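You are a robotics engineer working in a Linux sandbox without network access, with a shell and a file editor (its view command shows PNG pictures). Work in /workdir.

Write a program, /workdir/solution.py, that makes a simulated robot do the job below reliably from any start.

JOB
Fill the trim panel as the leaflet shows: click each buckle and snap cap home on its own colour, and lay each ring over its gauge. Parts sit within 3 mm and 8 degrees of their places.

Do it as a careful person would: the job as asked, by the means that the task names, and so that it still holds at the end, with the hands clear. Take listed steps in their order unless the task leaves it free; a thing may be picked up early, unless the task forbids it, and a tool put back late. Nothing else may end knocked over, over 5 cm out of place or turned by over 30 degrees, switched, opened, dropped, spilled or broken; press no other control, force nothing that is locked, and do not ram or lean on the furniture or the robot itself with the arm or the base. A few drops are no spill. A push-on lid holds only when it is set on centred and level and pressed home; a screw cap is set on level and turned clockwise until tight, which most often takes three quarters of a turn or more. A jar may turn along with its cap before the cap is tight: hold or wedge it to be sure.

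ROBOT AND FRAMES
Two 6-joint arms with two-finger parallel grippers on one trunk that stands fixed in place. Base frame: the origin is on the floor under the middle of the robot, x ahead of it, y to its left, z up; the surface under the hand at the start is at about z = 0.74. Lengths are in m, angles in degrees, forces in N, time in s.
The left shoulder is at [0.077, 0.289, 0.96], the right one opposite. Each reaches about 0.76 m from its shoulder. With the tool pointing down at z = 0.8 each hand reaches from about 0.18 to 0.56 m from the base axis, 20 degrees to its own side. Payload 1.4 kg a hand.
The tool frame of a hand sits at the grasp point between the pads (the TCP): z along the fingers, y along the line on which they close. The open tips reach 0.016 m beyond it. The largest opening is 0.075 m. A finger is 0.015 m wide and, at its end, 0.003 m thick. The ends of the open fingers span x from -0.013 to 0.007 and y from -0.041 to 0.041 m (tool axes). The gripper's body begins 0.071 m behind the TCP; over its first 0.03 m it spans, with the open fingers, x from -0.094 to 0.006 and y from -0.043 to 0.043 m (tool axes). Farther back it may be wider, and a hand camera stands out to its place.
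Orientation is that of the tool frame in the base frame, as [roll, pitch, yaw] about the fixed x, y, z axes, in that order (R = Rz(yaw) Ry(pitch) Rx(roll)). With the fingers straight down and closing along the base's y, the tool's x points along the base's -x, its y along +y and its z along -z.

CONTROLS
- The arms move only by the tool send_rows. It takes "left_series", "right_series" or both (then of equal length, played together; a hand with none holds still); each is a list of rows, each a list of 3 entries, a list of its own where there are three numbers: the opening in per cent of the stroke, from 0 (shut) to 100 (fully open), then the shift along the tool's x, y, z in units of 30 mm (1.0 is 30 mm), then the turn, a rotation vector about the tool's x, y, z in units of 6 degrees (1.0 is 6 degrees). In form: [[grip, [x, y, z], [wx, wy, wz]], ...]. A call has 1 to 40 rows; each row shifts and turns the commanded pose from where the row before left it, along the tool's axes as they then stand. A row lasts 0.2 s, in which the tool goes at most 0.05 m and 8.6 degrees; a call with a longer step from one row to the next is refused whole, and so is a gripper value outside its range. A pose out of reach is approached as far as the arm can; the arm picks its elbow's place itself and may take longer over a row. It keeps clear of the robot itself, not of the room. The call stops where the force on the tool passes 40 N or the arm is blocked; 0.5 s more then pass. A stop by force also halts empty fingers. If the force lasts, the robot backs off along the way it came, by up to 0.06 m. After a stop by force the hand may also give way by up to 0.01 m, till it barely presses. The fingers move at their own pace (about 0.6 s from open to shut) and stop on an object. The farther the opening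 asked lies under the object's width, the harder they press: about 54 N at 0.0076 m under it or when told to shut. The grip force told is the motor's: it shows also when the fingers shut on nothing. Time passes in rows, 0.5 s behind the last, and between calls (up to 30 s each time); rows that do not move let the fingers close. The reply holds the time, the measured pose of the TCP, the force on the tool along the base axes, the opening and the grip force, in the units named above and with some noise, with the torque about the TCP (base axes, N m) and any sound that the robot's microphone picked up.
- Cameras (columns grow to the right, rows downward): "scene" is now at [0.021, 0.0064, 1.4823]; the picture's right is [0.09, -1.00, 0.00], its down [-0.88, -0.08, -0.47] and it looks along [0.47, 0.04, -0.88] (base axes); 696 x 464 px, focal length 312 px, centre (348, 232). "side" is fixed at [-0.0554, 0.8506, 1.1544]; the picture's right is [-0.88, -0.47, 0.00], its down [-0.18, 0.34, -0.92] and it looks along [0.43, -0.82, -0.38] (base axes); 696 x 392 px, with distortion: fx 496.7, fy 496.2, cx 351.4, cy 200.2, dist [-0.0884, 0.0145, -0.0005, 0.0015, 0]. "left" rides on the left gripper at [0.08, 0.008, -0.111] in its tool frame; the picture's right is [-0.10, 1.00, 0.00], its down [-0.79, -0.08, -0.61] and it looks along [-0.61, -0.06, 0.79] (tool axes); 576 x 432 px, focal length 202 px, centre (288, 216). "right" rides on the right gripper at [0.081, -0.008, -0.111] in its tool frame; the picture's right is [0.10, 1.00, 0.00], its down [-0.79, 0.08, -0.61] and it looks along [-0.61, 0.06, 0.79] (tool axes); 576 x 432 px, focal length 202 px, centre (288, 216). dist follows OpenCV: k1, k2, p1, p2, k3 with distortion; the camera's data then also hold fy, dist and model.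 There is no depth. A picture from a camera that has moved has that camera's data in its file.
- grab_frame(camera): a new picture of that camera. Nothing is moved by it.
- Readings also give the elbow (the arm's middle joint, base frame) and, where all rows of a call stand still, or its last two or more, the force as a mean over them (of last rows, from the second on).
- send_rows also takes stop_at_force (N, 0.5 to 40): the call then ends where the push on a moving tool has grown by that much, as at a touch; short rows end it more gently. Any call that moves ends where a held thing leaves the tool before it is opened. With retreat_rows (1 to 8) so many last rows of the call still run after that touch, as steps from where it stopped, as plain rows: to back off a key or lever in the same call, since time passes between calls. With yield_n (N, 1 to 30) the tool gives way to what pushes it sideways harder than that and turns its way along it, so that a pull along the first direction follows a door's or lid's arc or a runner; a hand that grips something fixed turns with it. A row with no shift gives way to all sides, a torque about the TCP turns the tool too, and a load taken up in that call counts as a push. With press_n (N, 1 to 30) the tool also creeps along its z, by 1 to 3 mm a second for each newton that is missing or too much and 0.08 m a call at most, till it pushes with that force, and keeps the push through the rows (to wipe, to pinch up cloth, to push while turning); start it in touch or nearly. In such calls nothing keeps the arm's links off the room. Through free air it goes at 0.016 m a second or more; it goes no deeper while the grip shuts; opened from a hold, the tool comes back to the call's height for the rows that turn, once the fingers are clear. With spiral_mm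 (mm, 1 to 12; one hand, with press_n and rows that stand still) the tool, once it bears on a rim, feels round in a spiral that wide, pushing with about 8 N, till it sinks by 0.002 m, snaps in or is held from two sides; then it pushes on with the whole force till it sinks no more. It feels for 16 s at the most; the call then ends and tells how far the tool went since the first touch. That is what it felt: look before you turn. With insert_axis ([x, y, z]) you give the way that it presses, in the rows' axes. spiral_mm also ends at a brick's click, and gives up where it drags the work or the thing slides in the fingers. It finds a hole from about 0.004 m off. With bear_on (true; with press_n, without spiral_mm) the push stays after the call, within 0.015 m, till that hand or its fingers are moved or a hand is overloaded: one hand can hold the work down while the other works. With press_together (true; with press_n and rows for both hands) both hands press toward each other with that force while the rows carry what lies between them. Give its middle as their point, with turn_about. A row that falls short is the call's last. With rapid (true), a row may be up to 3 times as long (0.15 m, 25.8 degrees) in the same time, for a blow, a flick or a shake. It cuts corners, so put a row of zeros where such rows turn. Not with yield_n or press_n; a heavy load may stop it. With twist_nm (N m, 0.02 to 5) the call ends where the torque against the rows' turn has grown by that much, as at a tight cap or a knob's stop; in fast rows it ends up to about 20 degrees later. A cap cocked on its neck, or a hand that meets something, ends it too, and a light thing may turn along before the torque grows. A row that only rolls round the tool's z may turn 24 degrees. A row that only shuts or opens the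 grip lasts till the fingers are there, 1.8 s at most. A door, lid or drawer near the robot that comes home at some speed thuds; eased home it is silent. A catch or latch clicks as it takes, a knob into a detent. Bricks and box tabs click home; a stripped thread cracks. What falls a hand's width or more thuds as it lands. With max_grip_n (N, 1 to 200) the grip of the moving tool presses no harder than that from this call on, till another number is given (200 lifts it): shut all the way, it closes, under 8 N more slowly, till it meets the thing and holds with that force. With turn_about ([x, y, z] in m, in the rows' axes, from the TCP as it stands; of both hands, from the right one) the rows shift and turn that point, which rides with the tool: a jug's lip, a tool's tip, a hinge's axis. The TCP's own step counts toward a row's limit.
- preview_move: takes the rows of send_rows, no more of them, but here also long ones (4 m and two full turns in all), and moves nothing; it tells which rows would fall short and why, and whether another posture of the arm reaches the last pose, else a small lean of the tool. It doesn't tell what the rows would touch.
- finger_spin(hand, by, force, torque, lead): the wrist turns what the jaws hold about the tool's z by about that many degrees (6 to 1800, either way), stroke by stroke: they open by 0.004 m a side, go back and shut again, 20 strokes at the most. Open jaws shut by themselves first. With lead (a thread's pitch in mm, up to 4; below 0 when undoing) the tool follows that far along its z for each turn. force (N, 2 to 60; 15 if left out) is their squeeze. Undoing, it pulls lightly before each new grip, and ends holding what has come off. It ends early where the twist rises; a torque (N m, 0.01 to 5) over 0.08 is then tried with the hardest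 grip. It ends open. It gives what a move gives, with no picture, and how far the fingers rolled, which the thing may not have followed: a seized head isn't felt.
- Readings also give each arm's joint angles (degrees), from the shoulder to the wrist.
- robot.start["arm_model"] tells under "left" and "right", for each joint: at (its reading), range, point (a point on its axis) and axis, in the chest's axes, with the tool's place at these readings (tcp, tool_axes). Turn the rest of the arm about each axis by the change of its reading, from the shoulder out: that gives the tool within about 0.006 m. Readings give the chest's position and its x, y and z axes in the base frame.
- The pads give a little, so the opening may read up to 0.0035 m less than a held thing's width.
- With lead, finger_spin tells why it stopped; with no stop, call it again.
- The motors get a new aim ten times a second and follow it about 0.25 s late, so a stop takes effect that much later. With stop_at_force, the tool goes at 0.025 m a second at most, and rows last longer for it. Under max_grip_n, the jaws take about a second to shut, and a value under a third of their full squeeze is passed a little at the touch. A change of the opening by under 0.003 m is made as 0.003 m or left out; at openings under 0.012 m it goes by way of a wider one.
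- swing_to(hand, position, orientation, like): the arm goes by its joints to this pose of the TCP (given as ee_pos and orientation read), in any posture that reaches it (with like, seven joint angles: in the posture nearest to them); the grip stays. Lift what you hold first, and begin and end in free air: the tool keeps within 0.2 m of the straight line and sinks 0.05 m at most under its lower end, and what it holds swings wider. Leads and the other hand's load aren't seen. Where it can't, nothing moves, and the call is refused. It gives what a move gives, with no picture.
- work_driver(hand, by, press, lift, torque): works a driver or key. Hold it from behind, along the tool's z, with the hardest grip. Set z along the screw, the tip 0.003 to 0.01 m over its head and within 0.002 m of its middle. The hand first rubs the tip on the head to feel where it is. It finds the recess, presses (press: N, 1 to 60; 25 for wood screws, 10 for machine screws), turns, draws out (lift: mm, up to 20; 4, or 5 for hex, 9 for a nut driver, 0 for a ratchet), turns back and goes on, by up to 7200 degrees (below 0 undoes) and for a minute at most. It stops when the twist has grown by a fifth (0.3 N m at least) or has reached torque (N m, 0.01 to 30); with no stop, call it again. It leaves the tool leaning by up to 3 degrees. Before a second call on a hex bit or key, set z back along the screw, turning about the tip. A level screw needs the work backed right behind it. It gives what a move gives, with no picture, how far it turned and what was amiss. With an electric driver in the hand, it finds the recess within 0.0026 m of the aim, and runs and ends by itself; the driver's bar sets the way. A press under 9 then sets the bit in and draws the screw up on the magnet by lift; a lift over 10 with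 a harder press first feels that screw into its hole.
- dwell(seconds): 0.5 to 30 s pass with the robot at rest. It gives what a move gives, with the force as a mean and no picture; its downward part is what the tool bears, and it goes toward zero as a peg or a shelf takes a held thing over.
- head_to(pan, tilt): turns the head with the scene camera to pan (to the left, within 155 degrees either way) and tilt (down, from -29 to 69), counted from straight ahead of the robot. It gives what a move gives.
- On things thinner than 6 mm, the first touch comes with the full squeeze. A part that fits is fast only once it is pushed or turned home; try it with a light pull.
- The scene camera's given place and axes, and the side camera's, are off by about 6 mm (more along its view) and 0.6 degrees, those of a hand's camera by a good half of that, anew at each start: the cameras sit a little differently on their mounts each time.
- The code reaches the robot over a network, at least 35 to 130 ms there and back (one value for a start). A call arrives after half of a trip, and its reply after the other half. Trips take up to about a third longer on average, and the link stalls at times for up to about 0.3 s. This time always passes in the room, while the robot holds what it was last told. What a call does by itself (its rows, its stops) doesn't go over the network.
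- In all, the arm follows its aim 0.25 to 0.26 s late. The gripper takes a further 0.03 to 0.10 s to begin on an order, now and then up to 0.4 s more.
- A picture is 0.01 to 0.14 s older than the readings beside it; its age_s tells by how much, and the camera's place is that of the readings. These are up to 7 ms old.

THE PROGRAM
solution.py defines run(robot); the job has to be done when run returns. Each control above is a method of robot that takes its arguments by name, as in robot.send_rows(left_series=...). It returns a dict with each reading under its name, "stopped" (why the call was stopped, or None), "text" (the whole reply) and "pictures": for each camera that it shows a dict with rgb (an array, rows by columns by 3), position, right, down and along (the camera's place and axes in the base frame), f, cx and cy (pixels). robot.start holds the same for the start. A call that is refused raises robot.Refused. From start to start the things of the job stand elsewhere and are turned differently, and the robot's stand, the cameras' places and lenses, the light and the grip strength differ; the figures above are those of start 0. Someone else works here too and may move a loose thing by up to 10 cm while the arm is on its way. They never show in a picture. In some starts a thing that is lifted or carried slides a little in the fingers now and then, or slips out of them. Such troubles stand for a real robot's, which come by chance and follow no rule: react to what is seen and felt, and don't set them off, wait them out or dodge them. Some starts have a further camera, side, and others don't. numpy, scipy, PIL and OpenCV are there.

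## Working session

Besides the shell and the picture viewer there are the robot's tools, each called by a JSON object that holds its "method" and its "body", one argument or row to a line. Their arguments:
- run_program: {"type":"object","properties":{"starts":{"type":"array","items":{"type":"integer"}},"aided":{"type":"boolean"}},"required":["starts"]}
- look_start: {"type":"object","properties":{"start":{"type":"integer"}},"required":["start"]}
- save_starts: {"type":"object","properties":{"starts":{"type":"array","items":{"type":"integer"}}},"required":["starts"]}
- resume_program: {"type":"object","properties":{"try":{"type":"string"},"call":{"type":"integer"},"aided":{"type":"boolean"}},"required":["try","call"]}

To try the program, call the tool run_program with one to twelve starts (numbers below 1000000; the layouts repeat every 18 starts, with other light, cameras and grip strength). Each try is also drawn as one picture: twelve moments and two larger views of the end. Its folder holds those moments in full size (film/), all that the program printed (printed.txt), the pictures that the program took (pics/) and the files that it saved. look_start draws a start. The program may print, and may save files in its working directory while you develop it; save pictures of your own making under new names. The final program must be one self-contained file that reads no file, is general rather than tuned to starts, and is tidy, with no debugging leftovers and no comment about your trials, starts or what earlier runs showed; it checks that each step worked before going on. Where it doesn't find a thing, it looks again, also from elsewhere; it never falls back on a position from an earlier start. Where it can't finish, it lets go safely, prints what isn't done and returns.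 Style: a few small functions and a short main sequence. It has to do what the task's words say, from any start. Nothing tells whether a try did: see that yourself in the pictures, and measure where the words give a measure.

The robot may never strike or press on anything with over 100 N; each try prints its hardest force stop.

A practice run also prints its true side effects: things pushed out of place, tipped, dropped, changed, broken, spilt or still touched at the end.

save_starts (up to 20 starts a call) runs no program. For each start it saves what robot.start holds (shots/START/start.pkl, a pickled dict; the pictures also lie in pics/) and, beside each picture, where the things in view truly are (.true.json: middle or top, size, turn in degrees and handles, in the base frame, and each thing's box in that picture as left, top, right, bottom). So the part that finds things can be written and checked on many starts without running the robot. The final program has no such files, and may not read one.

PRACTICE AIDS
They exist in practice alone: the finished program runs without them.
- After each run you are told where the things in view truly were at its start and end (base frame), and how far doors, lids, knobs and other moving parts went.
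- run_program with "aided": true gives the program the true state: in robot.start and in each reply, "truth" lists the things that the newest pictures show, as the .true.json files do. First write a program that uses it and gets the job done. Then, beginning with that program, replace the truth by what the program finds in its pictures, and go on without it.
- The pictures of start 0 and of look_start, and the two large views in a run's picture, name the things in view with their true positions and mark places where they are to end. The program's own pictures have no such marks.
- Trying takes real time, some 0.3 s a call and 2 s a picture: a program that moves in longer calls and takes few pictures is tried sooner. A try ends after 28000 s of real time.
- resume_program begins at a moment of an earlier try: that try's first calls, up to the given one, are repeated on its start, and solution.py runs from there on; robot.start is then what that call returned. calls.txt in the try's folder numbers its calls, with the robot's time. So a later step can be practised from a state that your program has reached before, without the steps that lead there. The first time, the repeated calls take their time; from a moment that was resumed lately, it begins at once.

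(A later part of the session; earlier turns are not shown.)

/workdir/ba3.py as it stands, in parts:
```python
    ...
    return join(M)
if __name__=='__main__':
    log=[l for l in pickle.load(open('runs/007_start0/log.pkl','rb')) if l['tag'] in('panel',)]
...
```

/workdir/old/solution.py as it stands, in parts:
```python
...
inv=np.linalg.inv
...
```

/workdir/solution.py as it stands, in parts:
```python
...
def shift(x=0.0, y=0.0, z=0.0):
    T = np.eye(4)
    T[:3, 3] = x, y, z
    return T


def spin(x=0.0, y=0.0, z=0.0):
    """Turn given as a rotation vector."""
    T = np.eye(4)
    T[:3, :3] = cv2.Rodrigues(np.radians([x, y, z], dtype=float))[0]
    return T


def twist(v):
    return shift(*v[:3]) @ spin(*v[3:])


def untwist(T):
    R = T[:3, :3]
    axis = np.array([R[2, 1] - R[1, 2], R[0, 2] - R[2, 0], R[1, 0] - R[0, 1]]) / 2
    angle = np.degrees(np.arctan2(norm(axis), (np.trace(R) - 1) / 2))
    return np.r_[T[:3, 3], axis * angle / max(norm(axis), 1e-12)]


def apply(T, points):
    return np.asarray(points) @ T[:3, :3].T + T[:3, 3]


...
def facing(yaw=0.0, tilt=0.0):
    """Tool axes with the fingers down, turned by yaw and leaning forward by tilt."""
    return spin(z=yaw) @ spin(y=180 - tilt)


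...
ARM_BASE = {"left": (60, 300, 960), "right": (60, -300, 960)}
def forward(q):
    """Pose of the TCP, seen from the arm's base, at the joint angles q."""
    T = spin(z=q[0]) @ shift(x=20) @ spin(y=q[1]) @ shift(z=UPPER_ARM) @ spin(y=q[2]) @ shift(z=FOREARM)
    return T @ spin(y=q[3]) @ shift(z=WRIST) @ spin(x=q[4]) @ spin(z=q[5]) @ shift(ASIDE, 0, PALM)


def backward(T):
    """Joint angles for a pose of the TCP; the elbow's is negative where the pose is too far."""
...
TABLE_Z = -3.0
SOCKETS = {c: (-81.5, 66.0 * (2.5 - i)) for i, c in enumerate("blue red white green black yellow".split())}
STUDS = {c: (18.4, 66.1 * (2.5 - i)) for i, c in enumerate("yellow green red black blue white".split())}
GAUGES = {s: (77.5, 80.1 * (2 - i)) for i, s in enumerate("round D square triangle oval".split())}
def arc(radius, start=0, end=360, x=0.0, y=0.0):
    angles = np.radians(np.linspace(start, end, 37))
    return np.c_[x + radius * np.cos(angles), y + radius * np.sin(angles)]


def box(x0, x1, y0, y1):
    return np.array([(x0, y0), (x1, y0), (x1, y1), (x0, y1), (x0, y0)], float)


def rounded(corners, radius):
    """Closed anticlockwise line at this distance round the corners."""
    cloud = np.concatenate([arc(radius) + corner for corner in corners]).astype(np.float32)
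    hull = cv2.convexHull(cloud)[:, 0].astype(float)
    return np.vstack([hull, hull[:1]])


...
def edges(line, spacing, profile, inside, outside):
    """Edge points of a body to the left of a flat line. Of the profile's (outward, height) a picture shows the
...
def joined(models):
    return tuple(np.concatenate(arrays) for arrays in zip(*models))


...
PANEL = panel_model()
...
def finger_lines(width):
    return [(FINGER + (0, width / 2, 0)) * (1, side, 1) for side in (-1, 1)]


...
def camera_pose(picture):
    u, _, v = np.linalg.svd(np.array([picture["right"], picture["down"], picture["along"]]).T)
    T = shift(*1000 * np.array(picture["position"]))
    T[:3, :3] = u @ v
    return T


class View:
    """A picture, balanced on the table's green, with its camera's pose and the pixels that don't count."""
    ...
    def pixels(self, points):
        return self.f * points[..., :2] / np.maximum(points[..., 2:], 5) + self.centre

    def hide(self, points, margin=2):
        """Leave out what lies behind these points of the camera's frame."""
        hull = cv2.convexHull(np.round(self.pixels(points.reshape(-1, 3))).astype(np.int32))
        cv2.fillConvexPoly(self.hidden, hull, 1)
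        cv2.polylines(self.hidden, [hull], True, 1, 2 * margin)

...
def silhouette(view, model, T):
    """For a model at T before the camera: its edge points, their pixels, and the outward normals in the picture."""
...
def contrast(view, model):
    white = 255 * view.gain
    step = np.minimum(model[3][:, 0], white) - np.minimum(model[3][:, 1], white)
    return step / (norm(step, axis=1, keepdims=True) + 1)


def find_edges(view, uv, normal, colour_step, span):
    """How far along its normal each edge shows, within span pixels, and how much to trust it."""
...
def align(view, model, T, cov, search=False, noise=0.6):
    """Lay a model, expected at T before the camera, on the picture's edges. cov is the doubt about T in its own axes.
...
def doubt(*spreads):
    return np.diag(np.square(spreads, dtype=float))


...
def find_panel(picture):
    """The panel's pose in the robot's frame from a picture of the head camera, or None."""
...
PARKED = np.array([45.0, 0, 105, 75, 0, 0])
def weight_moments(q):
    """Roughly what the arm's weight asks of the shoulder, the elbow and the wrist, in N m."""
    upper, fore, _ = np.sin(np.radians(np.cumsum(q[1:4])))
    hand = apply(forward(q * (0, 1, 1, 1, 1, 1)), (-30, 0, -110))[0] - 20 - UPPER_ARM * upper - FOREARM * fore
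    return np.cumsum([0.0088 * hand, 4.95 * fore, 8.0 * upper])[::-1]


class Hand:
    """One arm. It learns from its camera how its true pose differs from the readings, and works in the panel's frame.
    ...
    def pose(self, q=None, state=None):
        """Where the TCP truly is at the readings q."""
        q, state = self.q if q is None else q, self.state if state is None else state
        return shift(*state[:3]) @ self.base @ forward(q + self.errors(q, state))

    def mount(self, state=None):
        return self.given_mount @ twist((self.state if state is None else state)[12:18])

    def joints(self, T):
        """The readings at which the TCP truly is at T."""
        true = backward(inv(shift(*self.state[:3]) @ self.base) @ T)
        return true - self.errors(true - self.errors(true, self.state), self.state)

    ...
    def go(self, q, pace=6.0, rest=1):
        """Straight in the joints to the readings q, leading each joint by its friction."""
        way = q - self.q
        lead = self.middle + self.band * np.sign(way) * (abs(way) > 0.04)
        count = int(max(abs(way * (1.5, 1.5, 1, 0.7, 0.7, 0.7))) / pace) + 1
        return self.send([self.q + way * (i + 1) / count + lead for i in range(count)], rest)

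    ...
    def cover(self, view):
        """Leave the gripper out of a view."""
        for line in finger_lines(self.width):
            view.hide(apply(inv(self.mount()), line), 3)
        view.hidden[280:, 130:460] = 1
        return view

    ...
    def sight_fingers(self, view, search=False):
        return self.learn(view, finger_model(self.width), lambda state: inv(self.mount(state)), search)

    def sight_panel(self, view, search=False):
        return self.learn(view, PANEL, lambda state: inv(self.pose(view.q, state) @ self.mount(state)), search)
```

```bash
cd /workdir && cat > x3.py <<'E'
import pickle,time
np.set_printoptions(precision=2,suppress=True,linewidth=200)
LOG=[]
_look=Hand.look
def look(self,tag=None):
    pic={}
    grab=self.robot.grab_frame
    class R:
        def grab_frame(s,**k): r=grab(**k); pic.update(r['pictures'][k['camera']]); return r
    robot=self.robot; self.robot=R(); v=_look(self); self.robot=robot
    LOG.append(dict(pic=pic,side=self.side,q=v.q,pose=v.pose,mount=self.mount(),width=self.width,tag=tag,state=self.state,cov=self.cov,base=self.base,given=self.given_mount,aim=self.aim,qr=self.q))
    return v
Hand.look=look
def over(p,yaw,tilt): return shift(*p)@facing(yaw,tilt)@shift(z=-10.5)
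def azimuth(hand,p): d=apply(inv(hand.base),p); return np.degrees(np.arctan2(d[1],d[0]))+untwist(hand.base)[5]
def easiest(hand,p,yaw=None,low=10):
    best=None
    for tilt in range(low,46,1):
        q=hand.joints(over(p,azimuth(hand,p) if yaw is None else yaw,tilt))
        c=((tilt-low)/20)**2+(max(0,45-q[2])/15)**2+100*(q[2]<17)+100*(q[3]>97)
        if best is None or c<best[0]: best=(c,q,tilt)
    return best
def run(robot):
    hands=[Hand(robot,'left'),Hand(robot,'right')]
    for h,s in zip(hands,(1,-1)): h.go(PARKED*(s,1,1,1,1,1),pace=8)
    robot.head_to(pan=0,tilt=58); g=robot.grab_frame(camera='scene')
    P,share=find_panel(g['pictures']['scene']); v=untwist(P); P=shift(v[0],v[1],743)@spin(z=v[5]); print('panel',v,share)
    for h,s in zip(hands,(1,-1)):
        h.base=inv(P)@h.base
        for i,(p,turn,low) in enumerate((((-60,60*s,130),0,15),((-100,0,75),20*s,5),((-20,150*s,70),-20*s,35),((-120,140*s,60),10*s,0))):
            c,q,tilt=easiest(h,p,azimuth(h,p)+turn,low); h.go(q,rest=2)
            v=h.look('cal'); t=time.time(); a=h.sight_fingers(v,i==0); before=h.pose(); b=h.sight_panel(h.cover(v),True)
            print(h.side,tilt,'%.2f %.2f'%(a,b),untwist(inv(before)@h.pose()),'%.1fs'%(time.time()-t))
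        print(h.state[:18]); True_P=shift(*ARM_BASE[h.side])@inv(shift(*h.state[:3])@h.base); print('panel in base',untwist(True_P))
        for k,t in enumerate(g['truth']):
            p=apply(inv(True_P),1000*np.array(t['centre']))
            if (t['centre'][1]>0)!=(s>0): continue
            c,q,tilt=easiest(h,p,None if 'cap' in t['name'] else t['yaw']+90)
            if c>100: print('far',t['name'],t['centre']); continue
            h.go(h.q-(0,3,0,0,0,0)); h.go(q-(0,7,0,0,0,0),rest=0); h.go(q-(0,3.3,0,0,0,0),rest=2)
            v=h.look((k,t,p,tilt))
        h.go(h.q-(0,5,0,0,0,0)); h.go(PARKED*(s,1,1,1,1,1),pace=8)
    pickle.dump((g,P,LOG),open('log.pkl','wb'))
E
cat src/[a-d]*.py x3.py > solution.py
```

```text
(no output)
```

{"method": "run_program", "body": {
  "starts": [0,6,15],
  "aided": true
}}

```text
start 0: the program ran to its end; ended at 118 s after 88 calls; force stops 0; side effects: none; picture: runs/012_start0/film.png
truly, at the start (base frame, m): round ring middle [0.421, -0.311, 0.757], turned -83.0 degrees; d-shaped ring middle [0.328, -0.234, 0.757], turned -83.0 degrees; square ring middle [0.492, -0.214, 0.757], turned -83.0 degrees; triangle ring middle [0.343, -0.321, 0.757], turned -83.0 degrees; oval ring middle [0.41, -0.224, 0.757], turned -83.0 degrees; buckle tongue middle [0.41, 0.45, 0.746], turned -113.0 degrees; buckle tongue middle [0.313, 0.313, 0.746], turned -83.0 degrees; buckle tongue middle [0.557, 0.334, 0.746], turned -100.0 degrees; buckle tongue middle [0.479, 0.321, 0.746], turned -66.0 degrees; buckle tongue middle [0.317, 0.404, 0.746], turned -71.0 degrees; buckle tongue middle [0.39, 0.312, 0.746], turned -82.0 degrees; snap cap middle [0.276, 0.076, 0.745], turned -66.0 degrees; snap cap middle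 [0.281, -0.132, 0.745], turned 90.0 degrees; snap cap middle [0.425, -0.396, 0.745], turned 27.0 degrees; snap cap middle [0.283, 0.128, 0.745], turned 146.0 degrees; snap cap middle [0.314, 0.016, 0.745], turned 164.0 degrees
truly, at the end (base frame, m): round ring middle [0.421, -0.311, 0.757], turned -83.0 degrees; d-shaped ring middle [0.328, -0.234, 0.757], turned -83.0 degrees; square ring middle [0.492, -0.214, 0.757], turned -83.0 degrees; triangle ring middle [0.343, -0.321, 0.757], turned -83.0 degrees; oval ring middle [0.41, -0.224, 0.757], turned -83.0 degrees; buckle tongue middle [0.41, 0.45, 0.746], turned -113.0 degrees; buckle tongue middle [0.313, 0.313, 0.746], turned -83.0 degrees; buckle tongue middle [0.557, 0.334, 0.746], turned -100.0 degrees; buckle tongue middle [0.479, 0.321, 0.746], turned -66.0 degrees; buckle tongue middle [0.317, 0.404, 0.746], turned -71.0 degrees; buckle tongue middle [0.39, 0.312, 0.746], turned -82.0 degrees; snap cap middle [0.276, 0.076, 0.745], turned -66.0 degrees; snap cap middle [0.281, -0.132, 0.745], turned 90.0 degrees; snap cap middle [0.425, -0.396, 0.745], turned 27.0 degrees; snap cap middle [0.283, 0.128, 0.745], turned 146.0 degrees; snap cap middle [0.314, 0.016, 0.745], turned 164.0 degrees
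panel [444.81  42.8  761.55  -0.06  -0.46  -0.36] 0.9518413597733711
left 15 1.00 0.93 [-1.83 -4.54  5.47 -1.09 -0.14  1.4 ] 0.4s
left 5 0.92 0.88 [-1.56  0.52  0.38  0.01 -0.08 -0.14] 0.3s
left 35 0.98 0.84 [-0.96 -1.57  1.99  0.5   0.08  0.08] 0.2s
left 0 0.97 0.86 [-1.05 -0.28 -0.35  0.28 -0.24 -0.28] 0.2s
[ 0.26 -5.47 -2.48 -0.63  0.03  0.03 -0.77 -1.18  0.58  0.02  0.07  0.61  0.79 -1.22 -1.02 -0.09 -0.2   0.17]
panel in base [444.59  48.27 745.48   0.     0.    -0.36]
right 15 0.98 0.94 [ 6.35 -1.89  2.5   0.67 -1.03  0.83] 0.5s
right 5 0.97 0.86 [-1.42 -0.76  0.92  0.05 -0.09  0.27] 0.3s
right 35 0.98 0.85 [-1.25 -0.02  2.38 -0.21  0.01 -0.06] 0.3s
right 0 1.00 0.74 [-1.91 -0.22 -0.15 -0.15 -0.36  0.25] 0.3s
[-7.59 -6.18 -3.26 -0.18  0.05 -0.33 -1.45  0.69  0.87  0.01  0.08  0.62  3.48 -5.03  3.09  0.05  0.24  0.03]
panel in base [452.44  48.93 746.26   0.     0.    -0.36]

start 6: the program ran to its end; ended at 115 s after 88 calls; force stops 0; side effects: none; picture: runs/012_start6/film.png
truly, at the start (base frame, m): round ring middle [0.536, -0.417, 0.757], turned -101.0 degrees; d-shaped ring middle [0.471, -0.315, 0.757], turned -101.0 degrees; square ring middle [0.634, -0.346, 0.757], turned -101.0 degrees; triangle ring middle [0.459, -0.402, 0.757], turned -101.0 degrees; oval ring middle [0.552, -0.33, 0.757], turned -101.0 degrees; buckle tongue middle [0.547, 0.31, 0.746], turned -87.0 degrees; buckle tongue middle [0.429, 0.223, 0.746], turned -90.0 degrees; buckle tongue middle [0.677, 0.219, 0.746], turned -62.0 degrees; buckle tongue middle [0.676, 0.352, 0.746], turned -120.0 degrees; buckle tongue middle [0.465, 0.282, 0.746], turned -93.0 degrees; buckle tongue middle [0.547, 0.25, 0.746], turned -87.0 degrees; snap cap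 middle [0.457, -0.149, 0.745], turned 93.0 degrees; snap cap middle [0.404, -0.182, 0.745], turned -70.0 degrees; snap cap middle [0.445, -0.066, 0.745], turned 127.0 degrees; snap cap middle [0.432, 0.088, 0.745], turned 56.0 degrees; snap cap middle [0.439, 0.039, 0.745], turned -40.0 degrees
truly, at the end (base frame, m): round ring middle [0.536, -0.417, 0.757], turned -101.0 degrees; d-shaped ring middle [0.471, -0.315, 0.757], turned -101.0 degrees; square ring middle [0.634, -0.346, 0.757], turned -101.0 degrees; triangle ring middle [0.459, -0.402, 0.757], turned -101.0 degrees; oval ring middle [0.552, -0.33, 0.757], turned -101.0 degrees; buckle tongue middle [0.547, 0.31, 0.746], turned -87.0 degrees; buckle tongue middle [0.429, 0.223, 0.746], turned -90.0 degrees; buckle tongue middle [0.677, 0.219, 0.746], turned -62.0 degrees; buckle tongue middle [0.676, 0.352, 0.746], turned -120.0 degrees; buckle tongue middle [0.465, 0.282, 0.746], turned -93.0 degrees; buckle tongue middle [0.547, 0.25, 0.746], turned -87.0 degrees; snap cap middle [0.457, -0.149, 0.745], turned 93.0 degrees; snap cap middle [0.404, -0.182, 0.745], turned -70.0 degrees; snap cap middle [0.445, -0.066, 0.745], turned 127.0 degrees; snap cap middle [0.432, 0.088, 0.745], turned 56.0 degrees; snap cap middle [0.439, 0.039, 0.745], turned -40.0 degrees
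panel [582.85 -49.33 747.97  -0.32   0.28   0.09] 0.9376770538243626
left 26 0.97 0.96 [14.23 -6.18  0.11  1.06 -0.47  1.53] 0.4s
left 27 0.97 0.97 [-1.    2.14  2.48 -0.21  0.32 -0.13] 0.3s
left 35 1.00 0.91 [-1.36  1.09 -0.29  0.07  0.02 -0.24] 0.2s
left 6 0.98 0.88 [-1.78  1.19 -0.32  0.08 -0.38 -0.4 ] 0.3s
[-18.96  -0.    -1.7    0.88  -0.14  -0.13  -1.31   1.31   1.88   0.07   0.02   0.63  -0.21   0.89   2.99  -0.11  -0.4   -0.06]
panel in base [601.81 -49.29 744.7    0.     0.     0.09]
right 17 0.98 0.90 [12.82  5.63  0.31  1.36  0.44 -2.1 ] 0.4s
right 14 0.97 0.88 [-1.6  -2.13  0.36  0.17  0.1   0.18] 0.3s
right 35 0.97 0.84 [ 0.94 -0.31  1.04 -0.27  0.1   0.07] 0.3s
right 0 1.00 0.78 [-2.98 -0.31 -0.62 -0.21 -0.63  0.08] 0.2s
[-11.59   2.2   -1.6    0.3    0.2    0.18  -0.36   1.34  -1.74  -0.02   0.08   0.58  -2.58   3.21  -1.49   0.13  -0.25  -0.07]
panel in base [594.44 -51.5  744.6    0.     0.     0.09]

start 15: the program ran to its end; ended at 100 s after 80 calls; force stops 0; side effects: none; picture: runs/012_start15/film.png
truly, at the start (base frame, m): round ring middle [0.644, -0.362, 0.757], turned -58.0 degrees; d-shaped ring middle [0.527, -0.331, 0.757], turned -58.0 degrees; square ring middle [0.668, -0.244, 0.757], turned -58.0 degrees; triangle ring middle [0.577, -0.404, 0.757], turned -58.0 degrees; oval ring middle [0.597, -0.287, 0.757], turned -58.0 degrees; buckle tongue middle [0.548, 0.393, 0.746], turned -90.0 degrees; buckle tongue middle [0.473, 0.342, 0.746], turned -83.0 degrees; buckle tongue middle [0.672, 0.341, 0.746], turned -87.0 degrees; buckle tongue middle [0.719, 0.418, 0.746], turned -116.0 degrees; buckle tongue middle [0.466, 0.463, 0.746], turned -80.0 degrees; buckle tongue middle [0.547, 0.335,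 0.746], turned -93.0 degrees; snap cap middle [0.438, -0.131, 0.745], turned 168.0 degrees; snap cap middle [0.442, 0.154, 0.745], turned 53.0 degrees; snap cap middle [0.419, -0.186, 0.745], turned 38.0 degrees; snap cap middle [0.448, 0.217, 0.745], turned -123.0 degrees; snap cap middle [0.752, 0.255, 0.745], turned -110.0 degrees
truly, at the end (base frame, m): round ring middle [0.644, -0.362, 0.757], turned -58.0 degrees; d-shaped ring middle [0.527, -0.331, 0.757], turned -58.0 degrees; square ring middle [0.668, -0.244, 0.757], turned -58.0 degrees; triangle ring middle [0.577, -0.404, 0.757], turned -58.0 degrees; oval ring middle [0.597, -0.287, 0.757], turned -58.0 degrees; buckle tongue middle [0.63, 0.431, 0.746], turned -96.0 degrees; buckle tongue middle [0.473, 0.342, 0.746], turned -83.0 degrees; buckle tongue middle [0.672, 0.341, 0.746], turned -87.0 degrees; buckle tongue middle [0.719, 0.418, 0.746], turned -116.0 degrees; buckle tongue middle [0.466, 0.463, 0.746], turned -80.0 degrees; buckle tongue middle [0.547, 0.335, 0.746], turned -93.0 degrees; snap cap middle [0.438, -0.131, 0.745], turned 168.0 degrees; snap cap middle [0.442, 0.154, 0.745], turned 53.0 degrees; snap cap middle [0.419, -0.186, 0.745], turned 38.0 degrees; snap cap middle [0.448, 0.217, 0.745], turned -123.0 degrees; snap cap middle [0.752, 0.255, 0.745], turned -110.0 degrees
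panel [589.46  41.44 740.12  -0.27   0.07  -0.64] 0.9518413597733711
left 19 0.97 0.94 [  3.34 -10.63   2.29  -0.27  -1.31   0.64] 0.4s
left 15 0.97 0.96 [-1.31  1.29  0.43 -0.02  0.05 -0.15] 0.3s
left 35 1.00 0.87 [-0.69 -0.28  1.31  0.27  0.15 -0.17] 0.2s
left 0 1.00 0.93 [-1.49  0.35 -0.85  0.24 -0.35 -0.2 ] 0.3s
[-9.72 -2.61 -2.   -0.49  0.23 -0.18 -1.58 -0.31  0.01  0.    0.03  0.54 -0.25 -0.04  1.42 -0.26  0.09  0.1 ]
panel in base [599.21  43.94 745.     0.     0.    -0.64]
far buckle tongue [0.719, 0.418, 0.746]
far snap cap [0.752, 0.255, 0.745]
right 27 0.97 0.89 [13.94 -3.57 -1.93 -1.46 -0.18  3.73] 0.4s
right 27 1.00 0.92 [-0.47 -0.03  1.23  0.    0.14  0.01] 0.3s
right 35 0.97 0.83 [ 0.03 -2.42  0.59  0.04  0.07  0.28] 0.2s
right 6 0.97 0.84 [-3.11 -1.37 -0.34 -0.08 -0.64  0.29] 0.3s
[-14.39  -6.07  -1.45  -1.69   0.12  -0.25  -1.02  -2.21   2.45   0.04   0.02   0.8    0.41   0.14   2.06   0.23  -0.01  -0.28]
panel in base [603.92  47.35 744.45   0.     0.    -0.64]
```

```bash
cd /workdir && cat > kc3.py <<'E'
from solution import *
import pickle
from scipy.optimize import least_squares
np.set_printoptions(precision=2,suppress=True,linewidth=200)
log=[l for l in pickle.load(open('runs/007_start0/log.pkl','rb')) if l['tag']=='panel']
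_,Ts=pickle.load(open('T1.pkl','rb'))
s0=pickle.load(open('shots/0/start.pkl','rb'))
class Rb: start=s0
D={}
for side in('left','right'):
    h=Hand(Rb,side); D[side]=[]; prev=None
    for l,T in zip(log,Ts):
        if l['side']!=side: continue
        T=T.copy(); T[:3,3]*=1000
        q=backward(inv(shift(*ARM_BASE[side]))@camera_pose(l['pic'])@inv(h.given_mount))
        v=View(l['pic'],np.eye(4)); h.sight_fingers(v:=setattr(v,'q',q) or v,prev is None) if prev is None else None
        T,told,sh=align(h.cover(v),PANEL,T,doubt(3,3,3,1,1,1))
        C=l['cmd'].copy(); C[:3,3]=C[:3,3]*1000-ARM_BASE[side]
        D[side].append((q,inv(T),np.clip((backward(C)-q)/.3,-1,1),weight_moments(q),np.sign(q-prev) if prev is not None else 0*q)); prev=q
    D[side]=(h.mount(),D[side])
def res(x,side,mode,full=False):
    M,d=D[side]; out=[]
    for q,C,lead,g,dr in d:
        e=x[3:9]+np.r_[0,x[9:12]*g,0,0]+mode[0]*x[12:18]*lead+mode[1]*np.r_[0,0,0,x[18]*np.tanh(g[2]/.15),0,0]+mode[2]*x[12:18]*dr
        T=forward(q+e); 
        side_m=0.0088*(np.cross(T[:3,:3]@[-30-0+44,0,166-110],[0,0,-1])@(spin(z=q[0])@spin(y=q[1:4].sum()))[:3,0])
        e[4]+=mode[3]*x[19]*side_m
        P=shift(*x[:3])@shift(*ARM_BASE[side])@shift(-446,-53,-743); true=C@inv(M)
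        out.append(np.r_[untwist(inv(true)@P@forward(q+e)),backward(inv(P)@true)-q-e])
    out=np.array(out)
    return out if full else np.r_[(out[:,:6]*[1,1,1,4,4,4]).ravel(),x[3:]*.1]
for side in D:
    for mode in((0,0,0,0),(1,0,0,0),(0,0,1,0),(0,1,0,0),(1,1,0,0),(1,1,0,1)):
        x=least_squares(res,np.zeros(20),args=(side,mode),max_nfev=10).x; F=res(x,side,mode,True)
        print(side,mode,'rms',F[:,:6].std(0),F[:,6:].std(0)); print('    ',x[:3],x[3:9],x[9:12],x[12:18],x[18:])
E
python3 kc3.py
```

```text
left (0, 0, 0, 0) rms [0.53 0.88 0.8  0.17 0.12 0.22] [0.12 0.12 0.14 0.21 0.18 0.16]
     [-0.6   1.73 -4.46] [-0.26 -0.06 -0.63 -0.55 -1.04  1.  ] [0.01 0.17 0.63] [0. 0. 0. 0. 0. 0.] [0. 0.]
left (1, 0, 0, 0) rms [0.43 0.48 0.71 0.13 0.12 0.16] [0.08 0.1  0.17 0.22 0.16 0.13]
     [-0.24  1.4  -4.44] [-0.24 -0.46 -0.46 -0.6  -1.05  1.01] [0.04 0.17 0.56] [-0.14 -0.07 -0.01 -0.01 -0.12 -0.09] [0. 0.]
left (0, 0, 1, 0) rms [0.44 0.57 0.73 0.14 0.12 0.2 ] [0.1  0.09 0.15 0.21 0.17 0.15]
     [-0.93  1.75 -3.73] [-0.23 -0.   -0.64 -0.65 -1.04  1.  ] [0.02 0.17 0.58] [-0.08 -0.07 -0.02 -0.01 -0.12 -0.09] [0. 0.]
left (0, 1, 0, 0) rms [0.52 0.88 0.8  0.17 0.12 0.22] [0.12 0.11 0.14 0.21 0.18 0.16]
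     [-0.61  1.73 -4.55] [-0.26 -0.08 -0.63 -0.53 -1.04  1.  ] [0.01 0.16 0.56] [0. 0. 0. 0. 0. 0.] [0.04 0.  ]
left (1, 1, 0, 0) rms [0.42 0.48 0.72 0.13 0.12 0.16] [0.08 0.1  0.17 0.22 0.16 0.13]
     [-0.24  1.41 -4.59] [-0.24 -0.49 -0.44 -0.58 -1.05  1.  ] [0.05 0.16 0.42] [-0.14 -0.07 -0.01 -0.01 -0.12 -0.09] [0.07 0.  ]
left (1, 1, 0, 1) rms [0.43 0.5  0.72 0.12 0.11 0.16] [0.08 0.1  0.16 0.22 0.15 0.13]
     [-0.36  1.48 -4.48] [-0.24 -0.44 -0.48 -0.59 -1.03  1.  ] [0.04 0.16 0.42] [-0.13 -0.07 -0.01 -0.01 -0.13 -0.09] [ 0.07 -0.72]
right (0, 0, 0, 0) rms [0.59 1.02 0.68 0.13 0.15 0.16] [0.13 0.41 0.75 0.47 0.11 0.09]
     [-2.31  1.   -7.77] [ 0.45 -0.9  -0.15 -0.62  0.66  1.1 ] [ 0.06 -0.02  1.03] [0. 0. 0. 0. 0. 0.] [0. 0.]
right (1, 0, 0, 0) rms [0.51 0.89 0.47 0.12 0.13 0.12] [0.12 0.41 0.76 0.48 0.12 0.08]
     [-2.69  1.83 -6.69] [ 0.31 -0.9  -1.07 -0.84  0.63  1.  ] [0.06 0.22 0.69] [-0.1  -0.1  -0.05 -0.05 -0.1  -0.08] [0. 0.]
right (0, 0, 1, 0) rms [0.67 0.89 0.52 0.12 0.14 0.13] [0.12 0.42 0.79 0.5  0.12 0.08]
     [-3.32  1.22 -4.69] [ 0.35 -0.25 -0.81 -1.06  0.64  1.01] [0.03 0.14 0.75] [-0.06 -0.08 -0.05 -0.03 -0.1  -0.09] [0. 0.]
right (0, 1, 0, 0) rms [0.58 1.   0.69 0.12 0.14 0.16] [0.13 0.41 0.75 0.48 0.11 0.09]
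     [-2.4   1.17 -7.73] [ 0.43 -0.91 -0.12 -0.62  0.66  1.08] [ 0.06 -0.02  0.35] [-0.  0.  0.  0.  0.  0.] [0.22 0.  ]
right (1, 1, 0, 0) rms [0.52 0.87 0.47 0.11 0.13 0.12] [0.12 0.41 0.77 0.49 0.12 0.08]
     [-2.74  1.97 -6.87] [ 0.3  -0.93 -1.   -0.8   0.63  0.99] [0.07 0.2  0.16] [-0.1  -0.09 -0.04 -0.05 -0.11 -0.08] [0.17 0.  ]
right (1, 1, 0, 1) rms [0.51 0.86 0.47 0.11 0.13 0.12] [0.12 0.41 0.77 0.49 0.12 0.08]
     [-2.73  2.06 -6.94] [ 0.29 -0.97 -0.98 -0.8   0.63  0.98] [0.07 0.2  0.16] [-0.1  -0.09 -0.04 -0.05 -0.09 -0.08] [0.17 0.68]
```

```bash
cd /workdir && cat > t.py <<'E'
from solution import *
import pickle
rows=[]
for st in(0,6,15):
    g,P,L=pickle.load(open(f'runs/012_start{st}/log.pkl','rb')); ims=[]
    for l in L:
        if not isinstance(l['tag'],tuple): continue
        k,t,p,tilt=l['tag']; v=View(l['pic'],l['pose']); u=v.pixels(apply(inv(v.pose),p)).astype(int)
        im=cv2.resize(l['pic']['rgb'][u[1]-32:u[1]+32,u[0]-40:u[0]+40,::-1],None,fx=3,fy=3,interpolation=cv2.INTER_CUBIC)
        cv2.putText(im,'%d %d'%(st,tilt),(2,12),0,.45,(255,255,255)); ims.append(im)
    ims+=[ims[0]*0]*(16-len(ims)); rows+=[np.hstack(ims[:8]),np.hstack(ims[8:])]
cv2.imwrite('v/a.png',np.vstack(rows))
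E
python3 t.py
```

```text
(no output)
```

View /workdir/v/a.png

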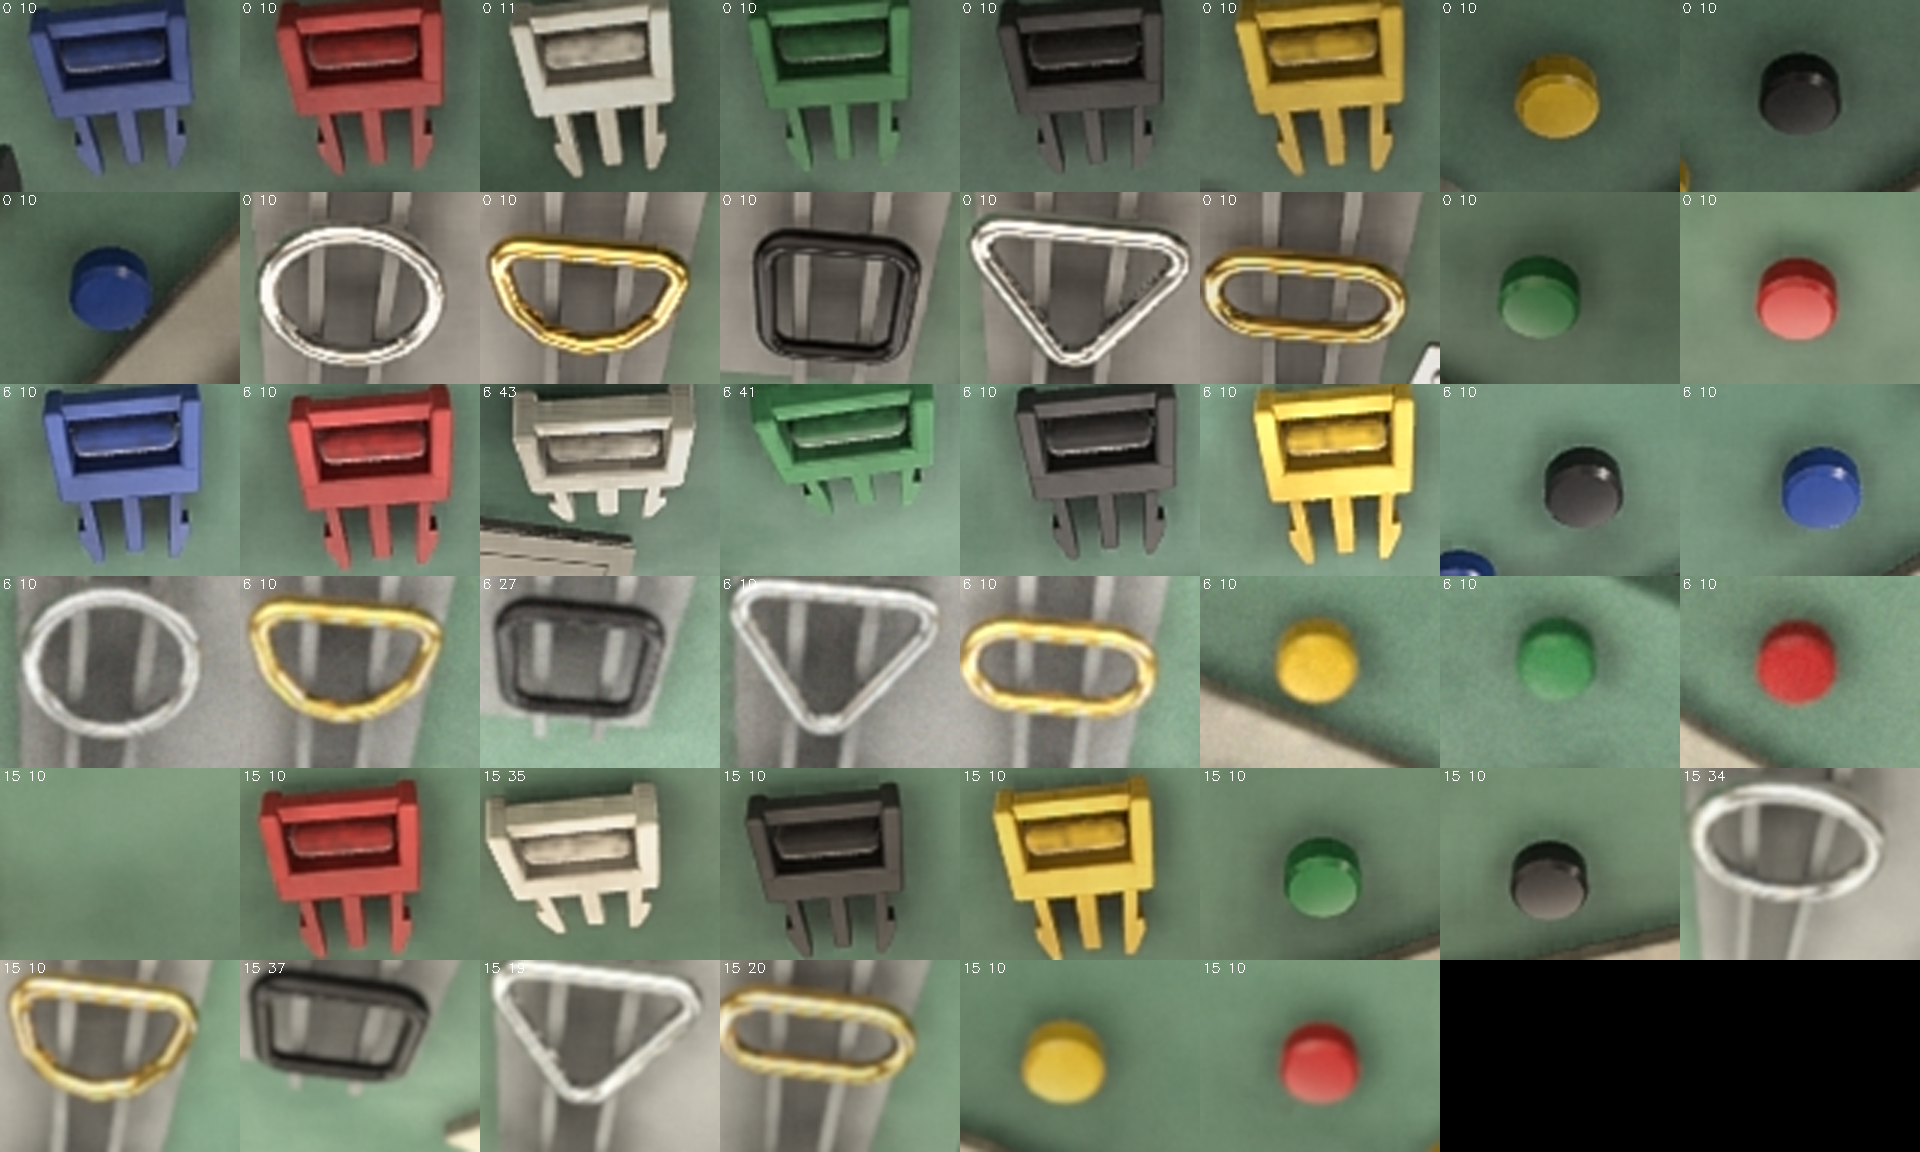

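```bash
cd /workdir && cat > pm.py <<'E'
from solution import *
import pickle,sys
np.set_printoptions(precision=2,suppress=True,linewidth=200)
TC='blue red white green black yellow'.split(); CC='yellow green red black blue'.split()
RP=dict(round='silver',D='gold',square='black',triangle='silver',oval='gold')
def mirrored(line): return [np.array(line,float),(np.array(line,float)*(1,-1))[::-1]]
def tongue(g,c):
    body=[(0,g['z0']),(0,g['z1'])]; prong=[(0,g['p0']),(0,g['p1'])]; P=[]
    for l in mirrored([(-23,-g['w']),(-1,-g['w'])]): P.append(edges(l,2.5,body,c,'table'))
    P.append(edges([(g['xr'],11),(g['xr'],-11)],2.5,[(0,g['r0']),(0,g['r1'])],c,'table'))
    for l in mirrored([(0,-16.5),(0,-14)])+mirrored([(0,-8),(0,-4)]): P.append(edges(l,2.5,body,c,'table'))
    for l in mirrored([(5,-g['o']),(10,-g['o'])])+mirrored([(14,-g['b0']),(22,-g['b1'])])+mirrored([(22,-g['i']),(8,-g['i'])])+mirrored([(8,-g['c']),(19,-g['c'])]): P.append(edges(l,2.5,prong,c,'table'))
    P.append(edges([(g['xc'],-1),(g['xc'],1)],1,prong,c,'table'))
    return joined(P)
def cap(g,c): return edges(arc(g['r']),2.2,[(0,g['z0']),(0,g['z1']-g['ch']),(-g['ch'],g['z1'])],c,'table')
def ringline(g,s):
    if s=='round': return arc(g['r'])
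    if s=='square': a=g['h']-g['c']; return rounded(box(-a,a,-a,a),g['c'])
    if s=='oval': return rounded([(0,-g['l']),(0,g['l'])],g['r'])
    if s=='triangle': return rounded([(g['x0'],-g['w']),(g['x1'],0),(g['x0'],g['w'])],g['c'])
    a=np.radians(np.linspace(-90,90,9)); return rounded([(-16+g['c'],-g['w']+g['c']),(-16+g['c'],g['w']-g['c'])]+list(np.c_[g['xc']+(g['x1']-g['xc']-g['c'])*np.cos(a),(g['w']-g['c'])*np.sin(a)]),g['c'])
def ring(g,s):
    l=ringline(g,s); pr=arc(g['t'])[::3][:12][[0,1,2,3,11,10,9,0]]+(0,2.5); n=np.sum(norm(np.diff(l,axis=0),axis=1))/40
    pr=np.array([(g['t']*np.cos(a),2.5+g['t']*np.sin(a)) for a in np.radians(np.linspace(-80,80,8))])
    return joined([edges(l,n,pr,RP[s],'tray'),edges(l[::-1],n,pr,RP[s],'tray')])
PAR=dict(tongue=dict(z0=0,z1=12,p0=2.5,p1=9.5,w=17.2,xr=-24.5,r0=1,r1=11,o=13,b0=14.6,b1=11.5,i=9.5,c=2.3,xc=21),cap=dict(r=10,z0=0,z1=10,ch=1),
 round=dict(r=21,t=2.5),square=dict(h=18,c=5,t=2.5),oval=dict(l=12,r=11.5,t=2.5),triangle=dict(x0=-16,x1=16,w=18,c=5,t=2.5),D=dict(c=4,w=21.5,xc=-6,x1=16,t=2.5))
def load(runs):
    V=[]
    for r in runs:
        g,P,L=pickle.load(open(f'runs/{r}/log.pkl','rb')); n=dict(tongue=0,cap=0); names={}
        for k,t in enumerate(g['truth']):
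            kind=t['name'].split()[-1]
            if kind=='ring': s=t['name'].split()[0].replace('d-shaped','D'); names[k]=(s,s)
            else: names[k]=(kind,(TC if kind=='tongue' else CC)[n[kind]]); n[kind]+=1
        for l in L:
            if not isinstance(l['tag'],tuple): continue
            k,t,p,tilt=l['tag']; v=View(l['pic'],l['pose']); kind,c=names[k]
            if r.endswith('15') and (kind,c)==('tongue','blue'): continue
            for line in finger_lines(l['width']): v.hide(apply(inv(l['mount']),line),3)
            z=TABLE_Z+(14.5 if kind in RP else 0)
            V.append(dict(v=v,kind=kind,c=c,T0=shift(p[0],p[1],z)@spin(z=t['yaw']+90 if kind!='cap' else 0),run=r,tilt=tilt,l=l))
    return V
def draw(v,M,T,s=4,w=44,h=36):
    im=cv2.resize((v.image/v.gain).astype(np.uint8)[...,::-1],None,fx=s,fy=s,interpolation=cv2.INTER_CUBIC)
    _,uv,_=silhouette(v,M,T)
    for u in (uv+.5)*s-.5: cv2.circle(im,tuple(int(round(a*8)) for a in np.clip(u,-1e4,1e4)),10,(255,0,255),-1,cv2.LINE_AA,3)
    c=((uv.max(0)+uv.min(0))/2).astype(int); im=np.pad(im,((h*s,h*s),(w*s,w*s),(0,0))); return im[c[1]*s:(c[1]+2*h)*s,c[0]*s:(c[0]+2*w)*s]
if __name__=='__main__':
  V=load(['012_start0','012_start6','012_start15']); ims=[]
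  for kind,g in PAR.items():
    f=tongue if kind=='tongue' else cap if kind=='cap' else ring; W=[w for w in V if w['kind']==kind]; names=list(g); g0=dict(g)
    cov=doubt(4,4,1,.3,.3,3 if kind not in('cap','round') else .01)
    for w in W: w['P']=inv(w['v'].pose)@w['T0']; w['T'],_,w['sh']=align(w['v'],f(g,w['c']),w['P'],cov,True)
    for it in range(5):
        H=np.eye(len(g))/.7**2; b=-H@np.array([g[n]-g0[n] for n in names]); R=[]
        for w in W:
            v=w['v']; M=f(g,w['c']); w['T'],_,w['sh']=align(v,M,w['P'],cov,True); T=w['T']
            pts,uv,n=silhouette(v,M,T); d,tr,_=find_edges(v,uv,n,contrast(v,M),2); ww=tr/(1+(d/.5)**2)/.5**2; R+=list(d[tr>.3])
            Jp=np.array([((silhouette(v,M,T@twist(e*1e-3))[1]-uv)*n).sum(1)/1e-3 for e in np.eye(6)]).T
            Js=np.array([((silhouette(v,f({**g,k:g[k]+.002},w['c']),T)[1]-uv)*n).sum(1)/.002 for k in names]).T; Js=np.clip(Js,-3,3)
            A=Jp.T@(Jp*ww[:,None])+inv(cov); B=Jp.T@(Js*ww[:,None]); rp=Jp.T@(ww*d)-inv(cov)@untwist(inv(w['P'])@T)
            H+=Js.T@(Js*ww[:,None])-B.T@solve(A,B); b+=Js.T@(ww*d)-B.T@solve(A,rp)
        for k,dx in zip(names,solve(H,b)): g[k]+=dx
    print(kind,{k:round(float(x),2) for k,x in g.items()},'mad',np.median(np.abs(R)).round(2))
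    for w in W: print('   ',w['run'][4:],w['c'],w['tilt'],untwist(inv(w['P'])@w['T'])[[0,1,2,5]],round(w['sh'],2))
    ims+=[draw(w['v'],f(g,w['c']),w['T']) for w in (W if len(W)<4 else [W[i] for i in(2,3,4,8,9)] if kind=='tongue' else W[1:12:3])]
  ims+=[ims[0]*0]*(25-len(ims)); cv2.imwrite('v/a.png',np.vstack([np.hstack(ims[i:i+5]) for i in range(0,25,5)]))
E
python3 pm.py
```

```text
tongue {'z0': 0.01, 'z1': 10.92, 'p0': 2.57, 'p1': 7.77, 'w': 17.08, 'xr': -23.81, 'r0': 1.1, 'r1': 11.0, 'o': 12.88, 'b0': 14.67, 'b1': 12.04, 'i': 9.29, 'c': 2.39, 'xc': 20.49} mad 0.2
    start0 blue 10 [-10.3    1.95  -0.22   5.42] 0.25
    start0 red 10 [-2.42  2.17  1.02 -0.47] 0.82
    start0 white 11 [ 1.28  0.11 -0.47  0.18] 0.8
    start0 green 10 [-7.64  2.97 -0.3  -1.1 ] 0.43
    start0 black 10 [-9.57  3.37 -0.09  5.95] 0.51
    start0 yellow 10 [ 0.39  1.55 -0.15 -0.27] 0.77
    start6 blue 10 [-8.86  6.34 -0.22 -0.27] 0.29
    start6 red 10 [ 2.19  3.57  0.94 -0.25] 0.86
    start6 white 43 [ 1.99  1.18 -4.72  0.15] 0.75
    start6 green 41 [-9.19  1.08 -0.84 -3.57] 0.35
    start6 black 10 [-8.26 -0.54  0.07 -5.99] 0.35
    start6 yellow 10 [ 1.61  4.3  -0.98 -0.16] 0.88
    start15 red 10 [ 3.5  -3.24  0.3  -0.95] 0.91
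    start15 white 35 [ 3.86 -4.1  -1.11 -0.36] 0.77
    start15 black 10 [-5.37  1.32  0.4  -0.09] 0.48
    start15 yellow 10 [ 3.09 -0.18  0.62 -0.17] 0.89
cap {'r': 9.43, 'z0': 0.35, 'z1': 9.59, 'ch': 1.41} mad 0.11
    start0 yellow 10 [-2.71  1.6   0.79 -0.  ] 0.96
    start0 black 10 [-2.26  1.39 -0.16  0.  ] 1.0
    start0 blue 10 [-3.28 -0.69 -0.2   0.  ] 0.78
    start0 green 10 [ 3.52 -3.82  0.23 -0.  ] 0.7
    start0 red 10 [ 0.43 -1.33  0.54  0.  ] 1.0
    start6 black 10 [ 4.44  3.13 -0.22  0.  ] 0.93
    start6 blue 10 [ 4.07  2.55 -0.05  0.  ] 1.0
    start6 yellow 10 [ 0.36 -1.41  0.1   0.  ] 0.41
    start6 green 10 [-3.78 -3.67 -0.1  -0.  ] 0.74
    start6 red 10 [-1.77 -3.2  -1.3   0.  ] 1.0
    start15 green 10 [ 1.77 -1.31  0.31  0.  ] 0.7
    start15 black 10 [-0.28 -3.49  0.1  -0.  ] 0.41
    start15 yellow 10 [ 3.01 -3.51  0.23  0.  ] 0.96
    start15 red 10 [ 2.17 -0.38 -0.74  0.  ] 0.78
round {'r': 20.12, 't': 1.74} mad 0.25
    start0 round 10 [ 1.13 -2.32  0.01  0.  ] 0.98
    start6 round 10 [-2.64 -3.24  1.   -0.  ] 0.94
    start15 round 34 [-4.04 -4.7  -2.68 -0.  ] 0.86
square {'h': 16.61, 'c': 6.65, 't': 2.55} mad 0.2
    start0 square 10 [ 0.53 -1.53  0.6   0.38] 0.95
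    start6 square 27 [-5.4  -6.72  0.39  0.18] 0.92
    start15 square 37 [-6.75 -7.2  -3.11  0.06] 0.94
oval {'l': 11.54, 'r': 10.49, 't': 1.82} mad 0.26
    start0 oval 10 [ 1.77 -3.88 -0.17  0.06] 0.92
    start6 oval 10 [-2.25 -6.    0.82  0.26] 0.96
    start15 oval 20 [-4.21 -7.62 -1.75 -0.58] 0.96
triangle {'x0': -13.89, 'x1': 13.75, 'w': 15.86, 'c': 5.99, 't': 1.79} mad 0.22
    start0 triangle 10 [ 1.95 -1.35 -0.3   0.4 ] 0.95
    start6 triangle 10 [-3.28 -3.35  0.5   0.52] 0.92
    start15 triangle 19 [-3.43 -4.03 -2.2   0.29] 0.95
D {'c': 5.15, 'w': 19.77, 'xc': -7.95, 'x1': 13.54, 't': 1.87} mad 0.32
    start0 D 10 [ 3.95 -3.25 -0.47  0.38] 0.9
    start6 D 10 [-1.5  -5.3  -0.35  0.76] 0.91
    start15 D 10 [-1.9  -6.46 -1.48  0.06] 0.89
```

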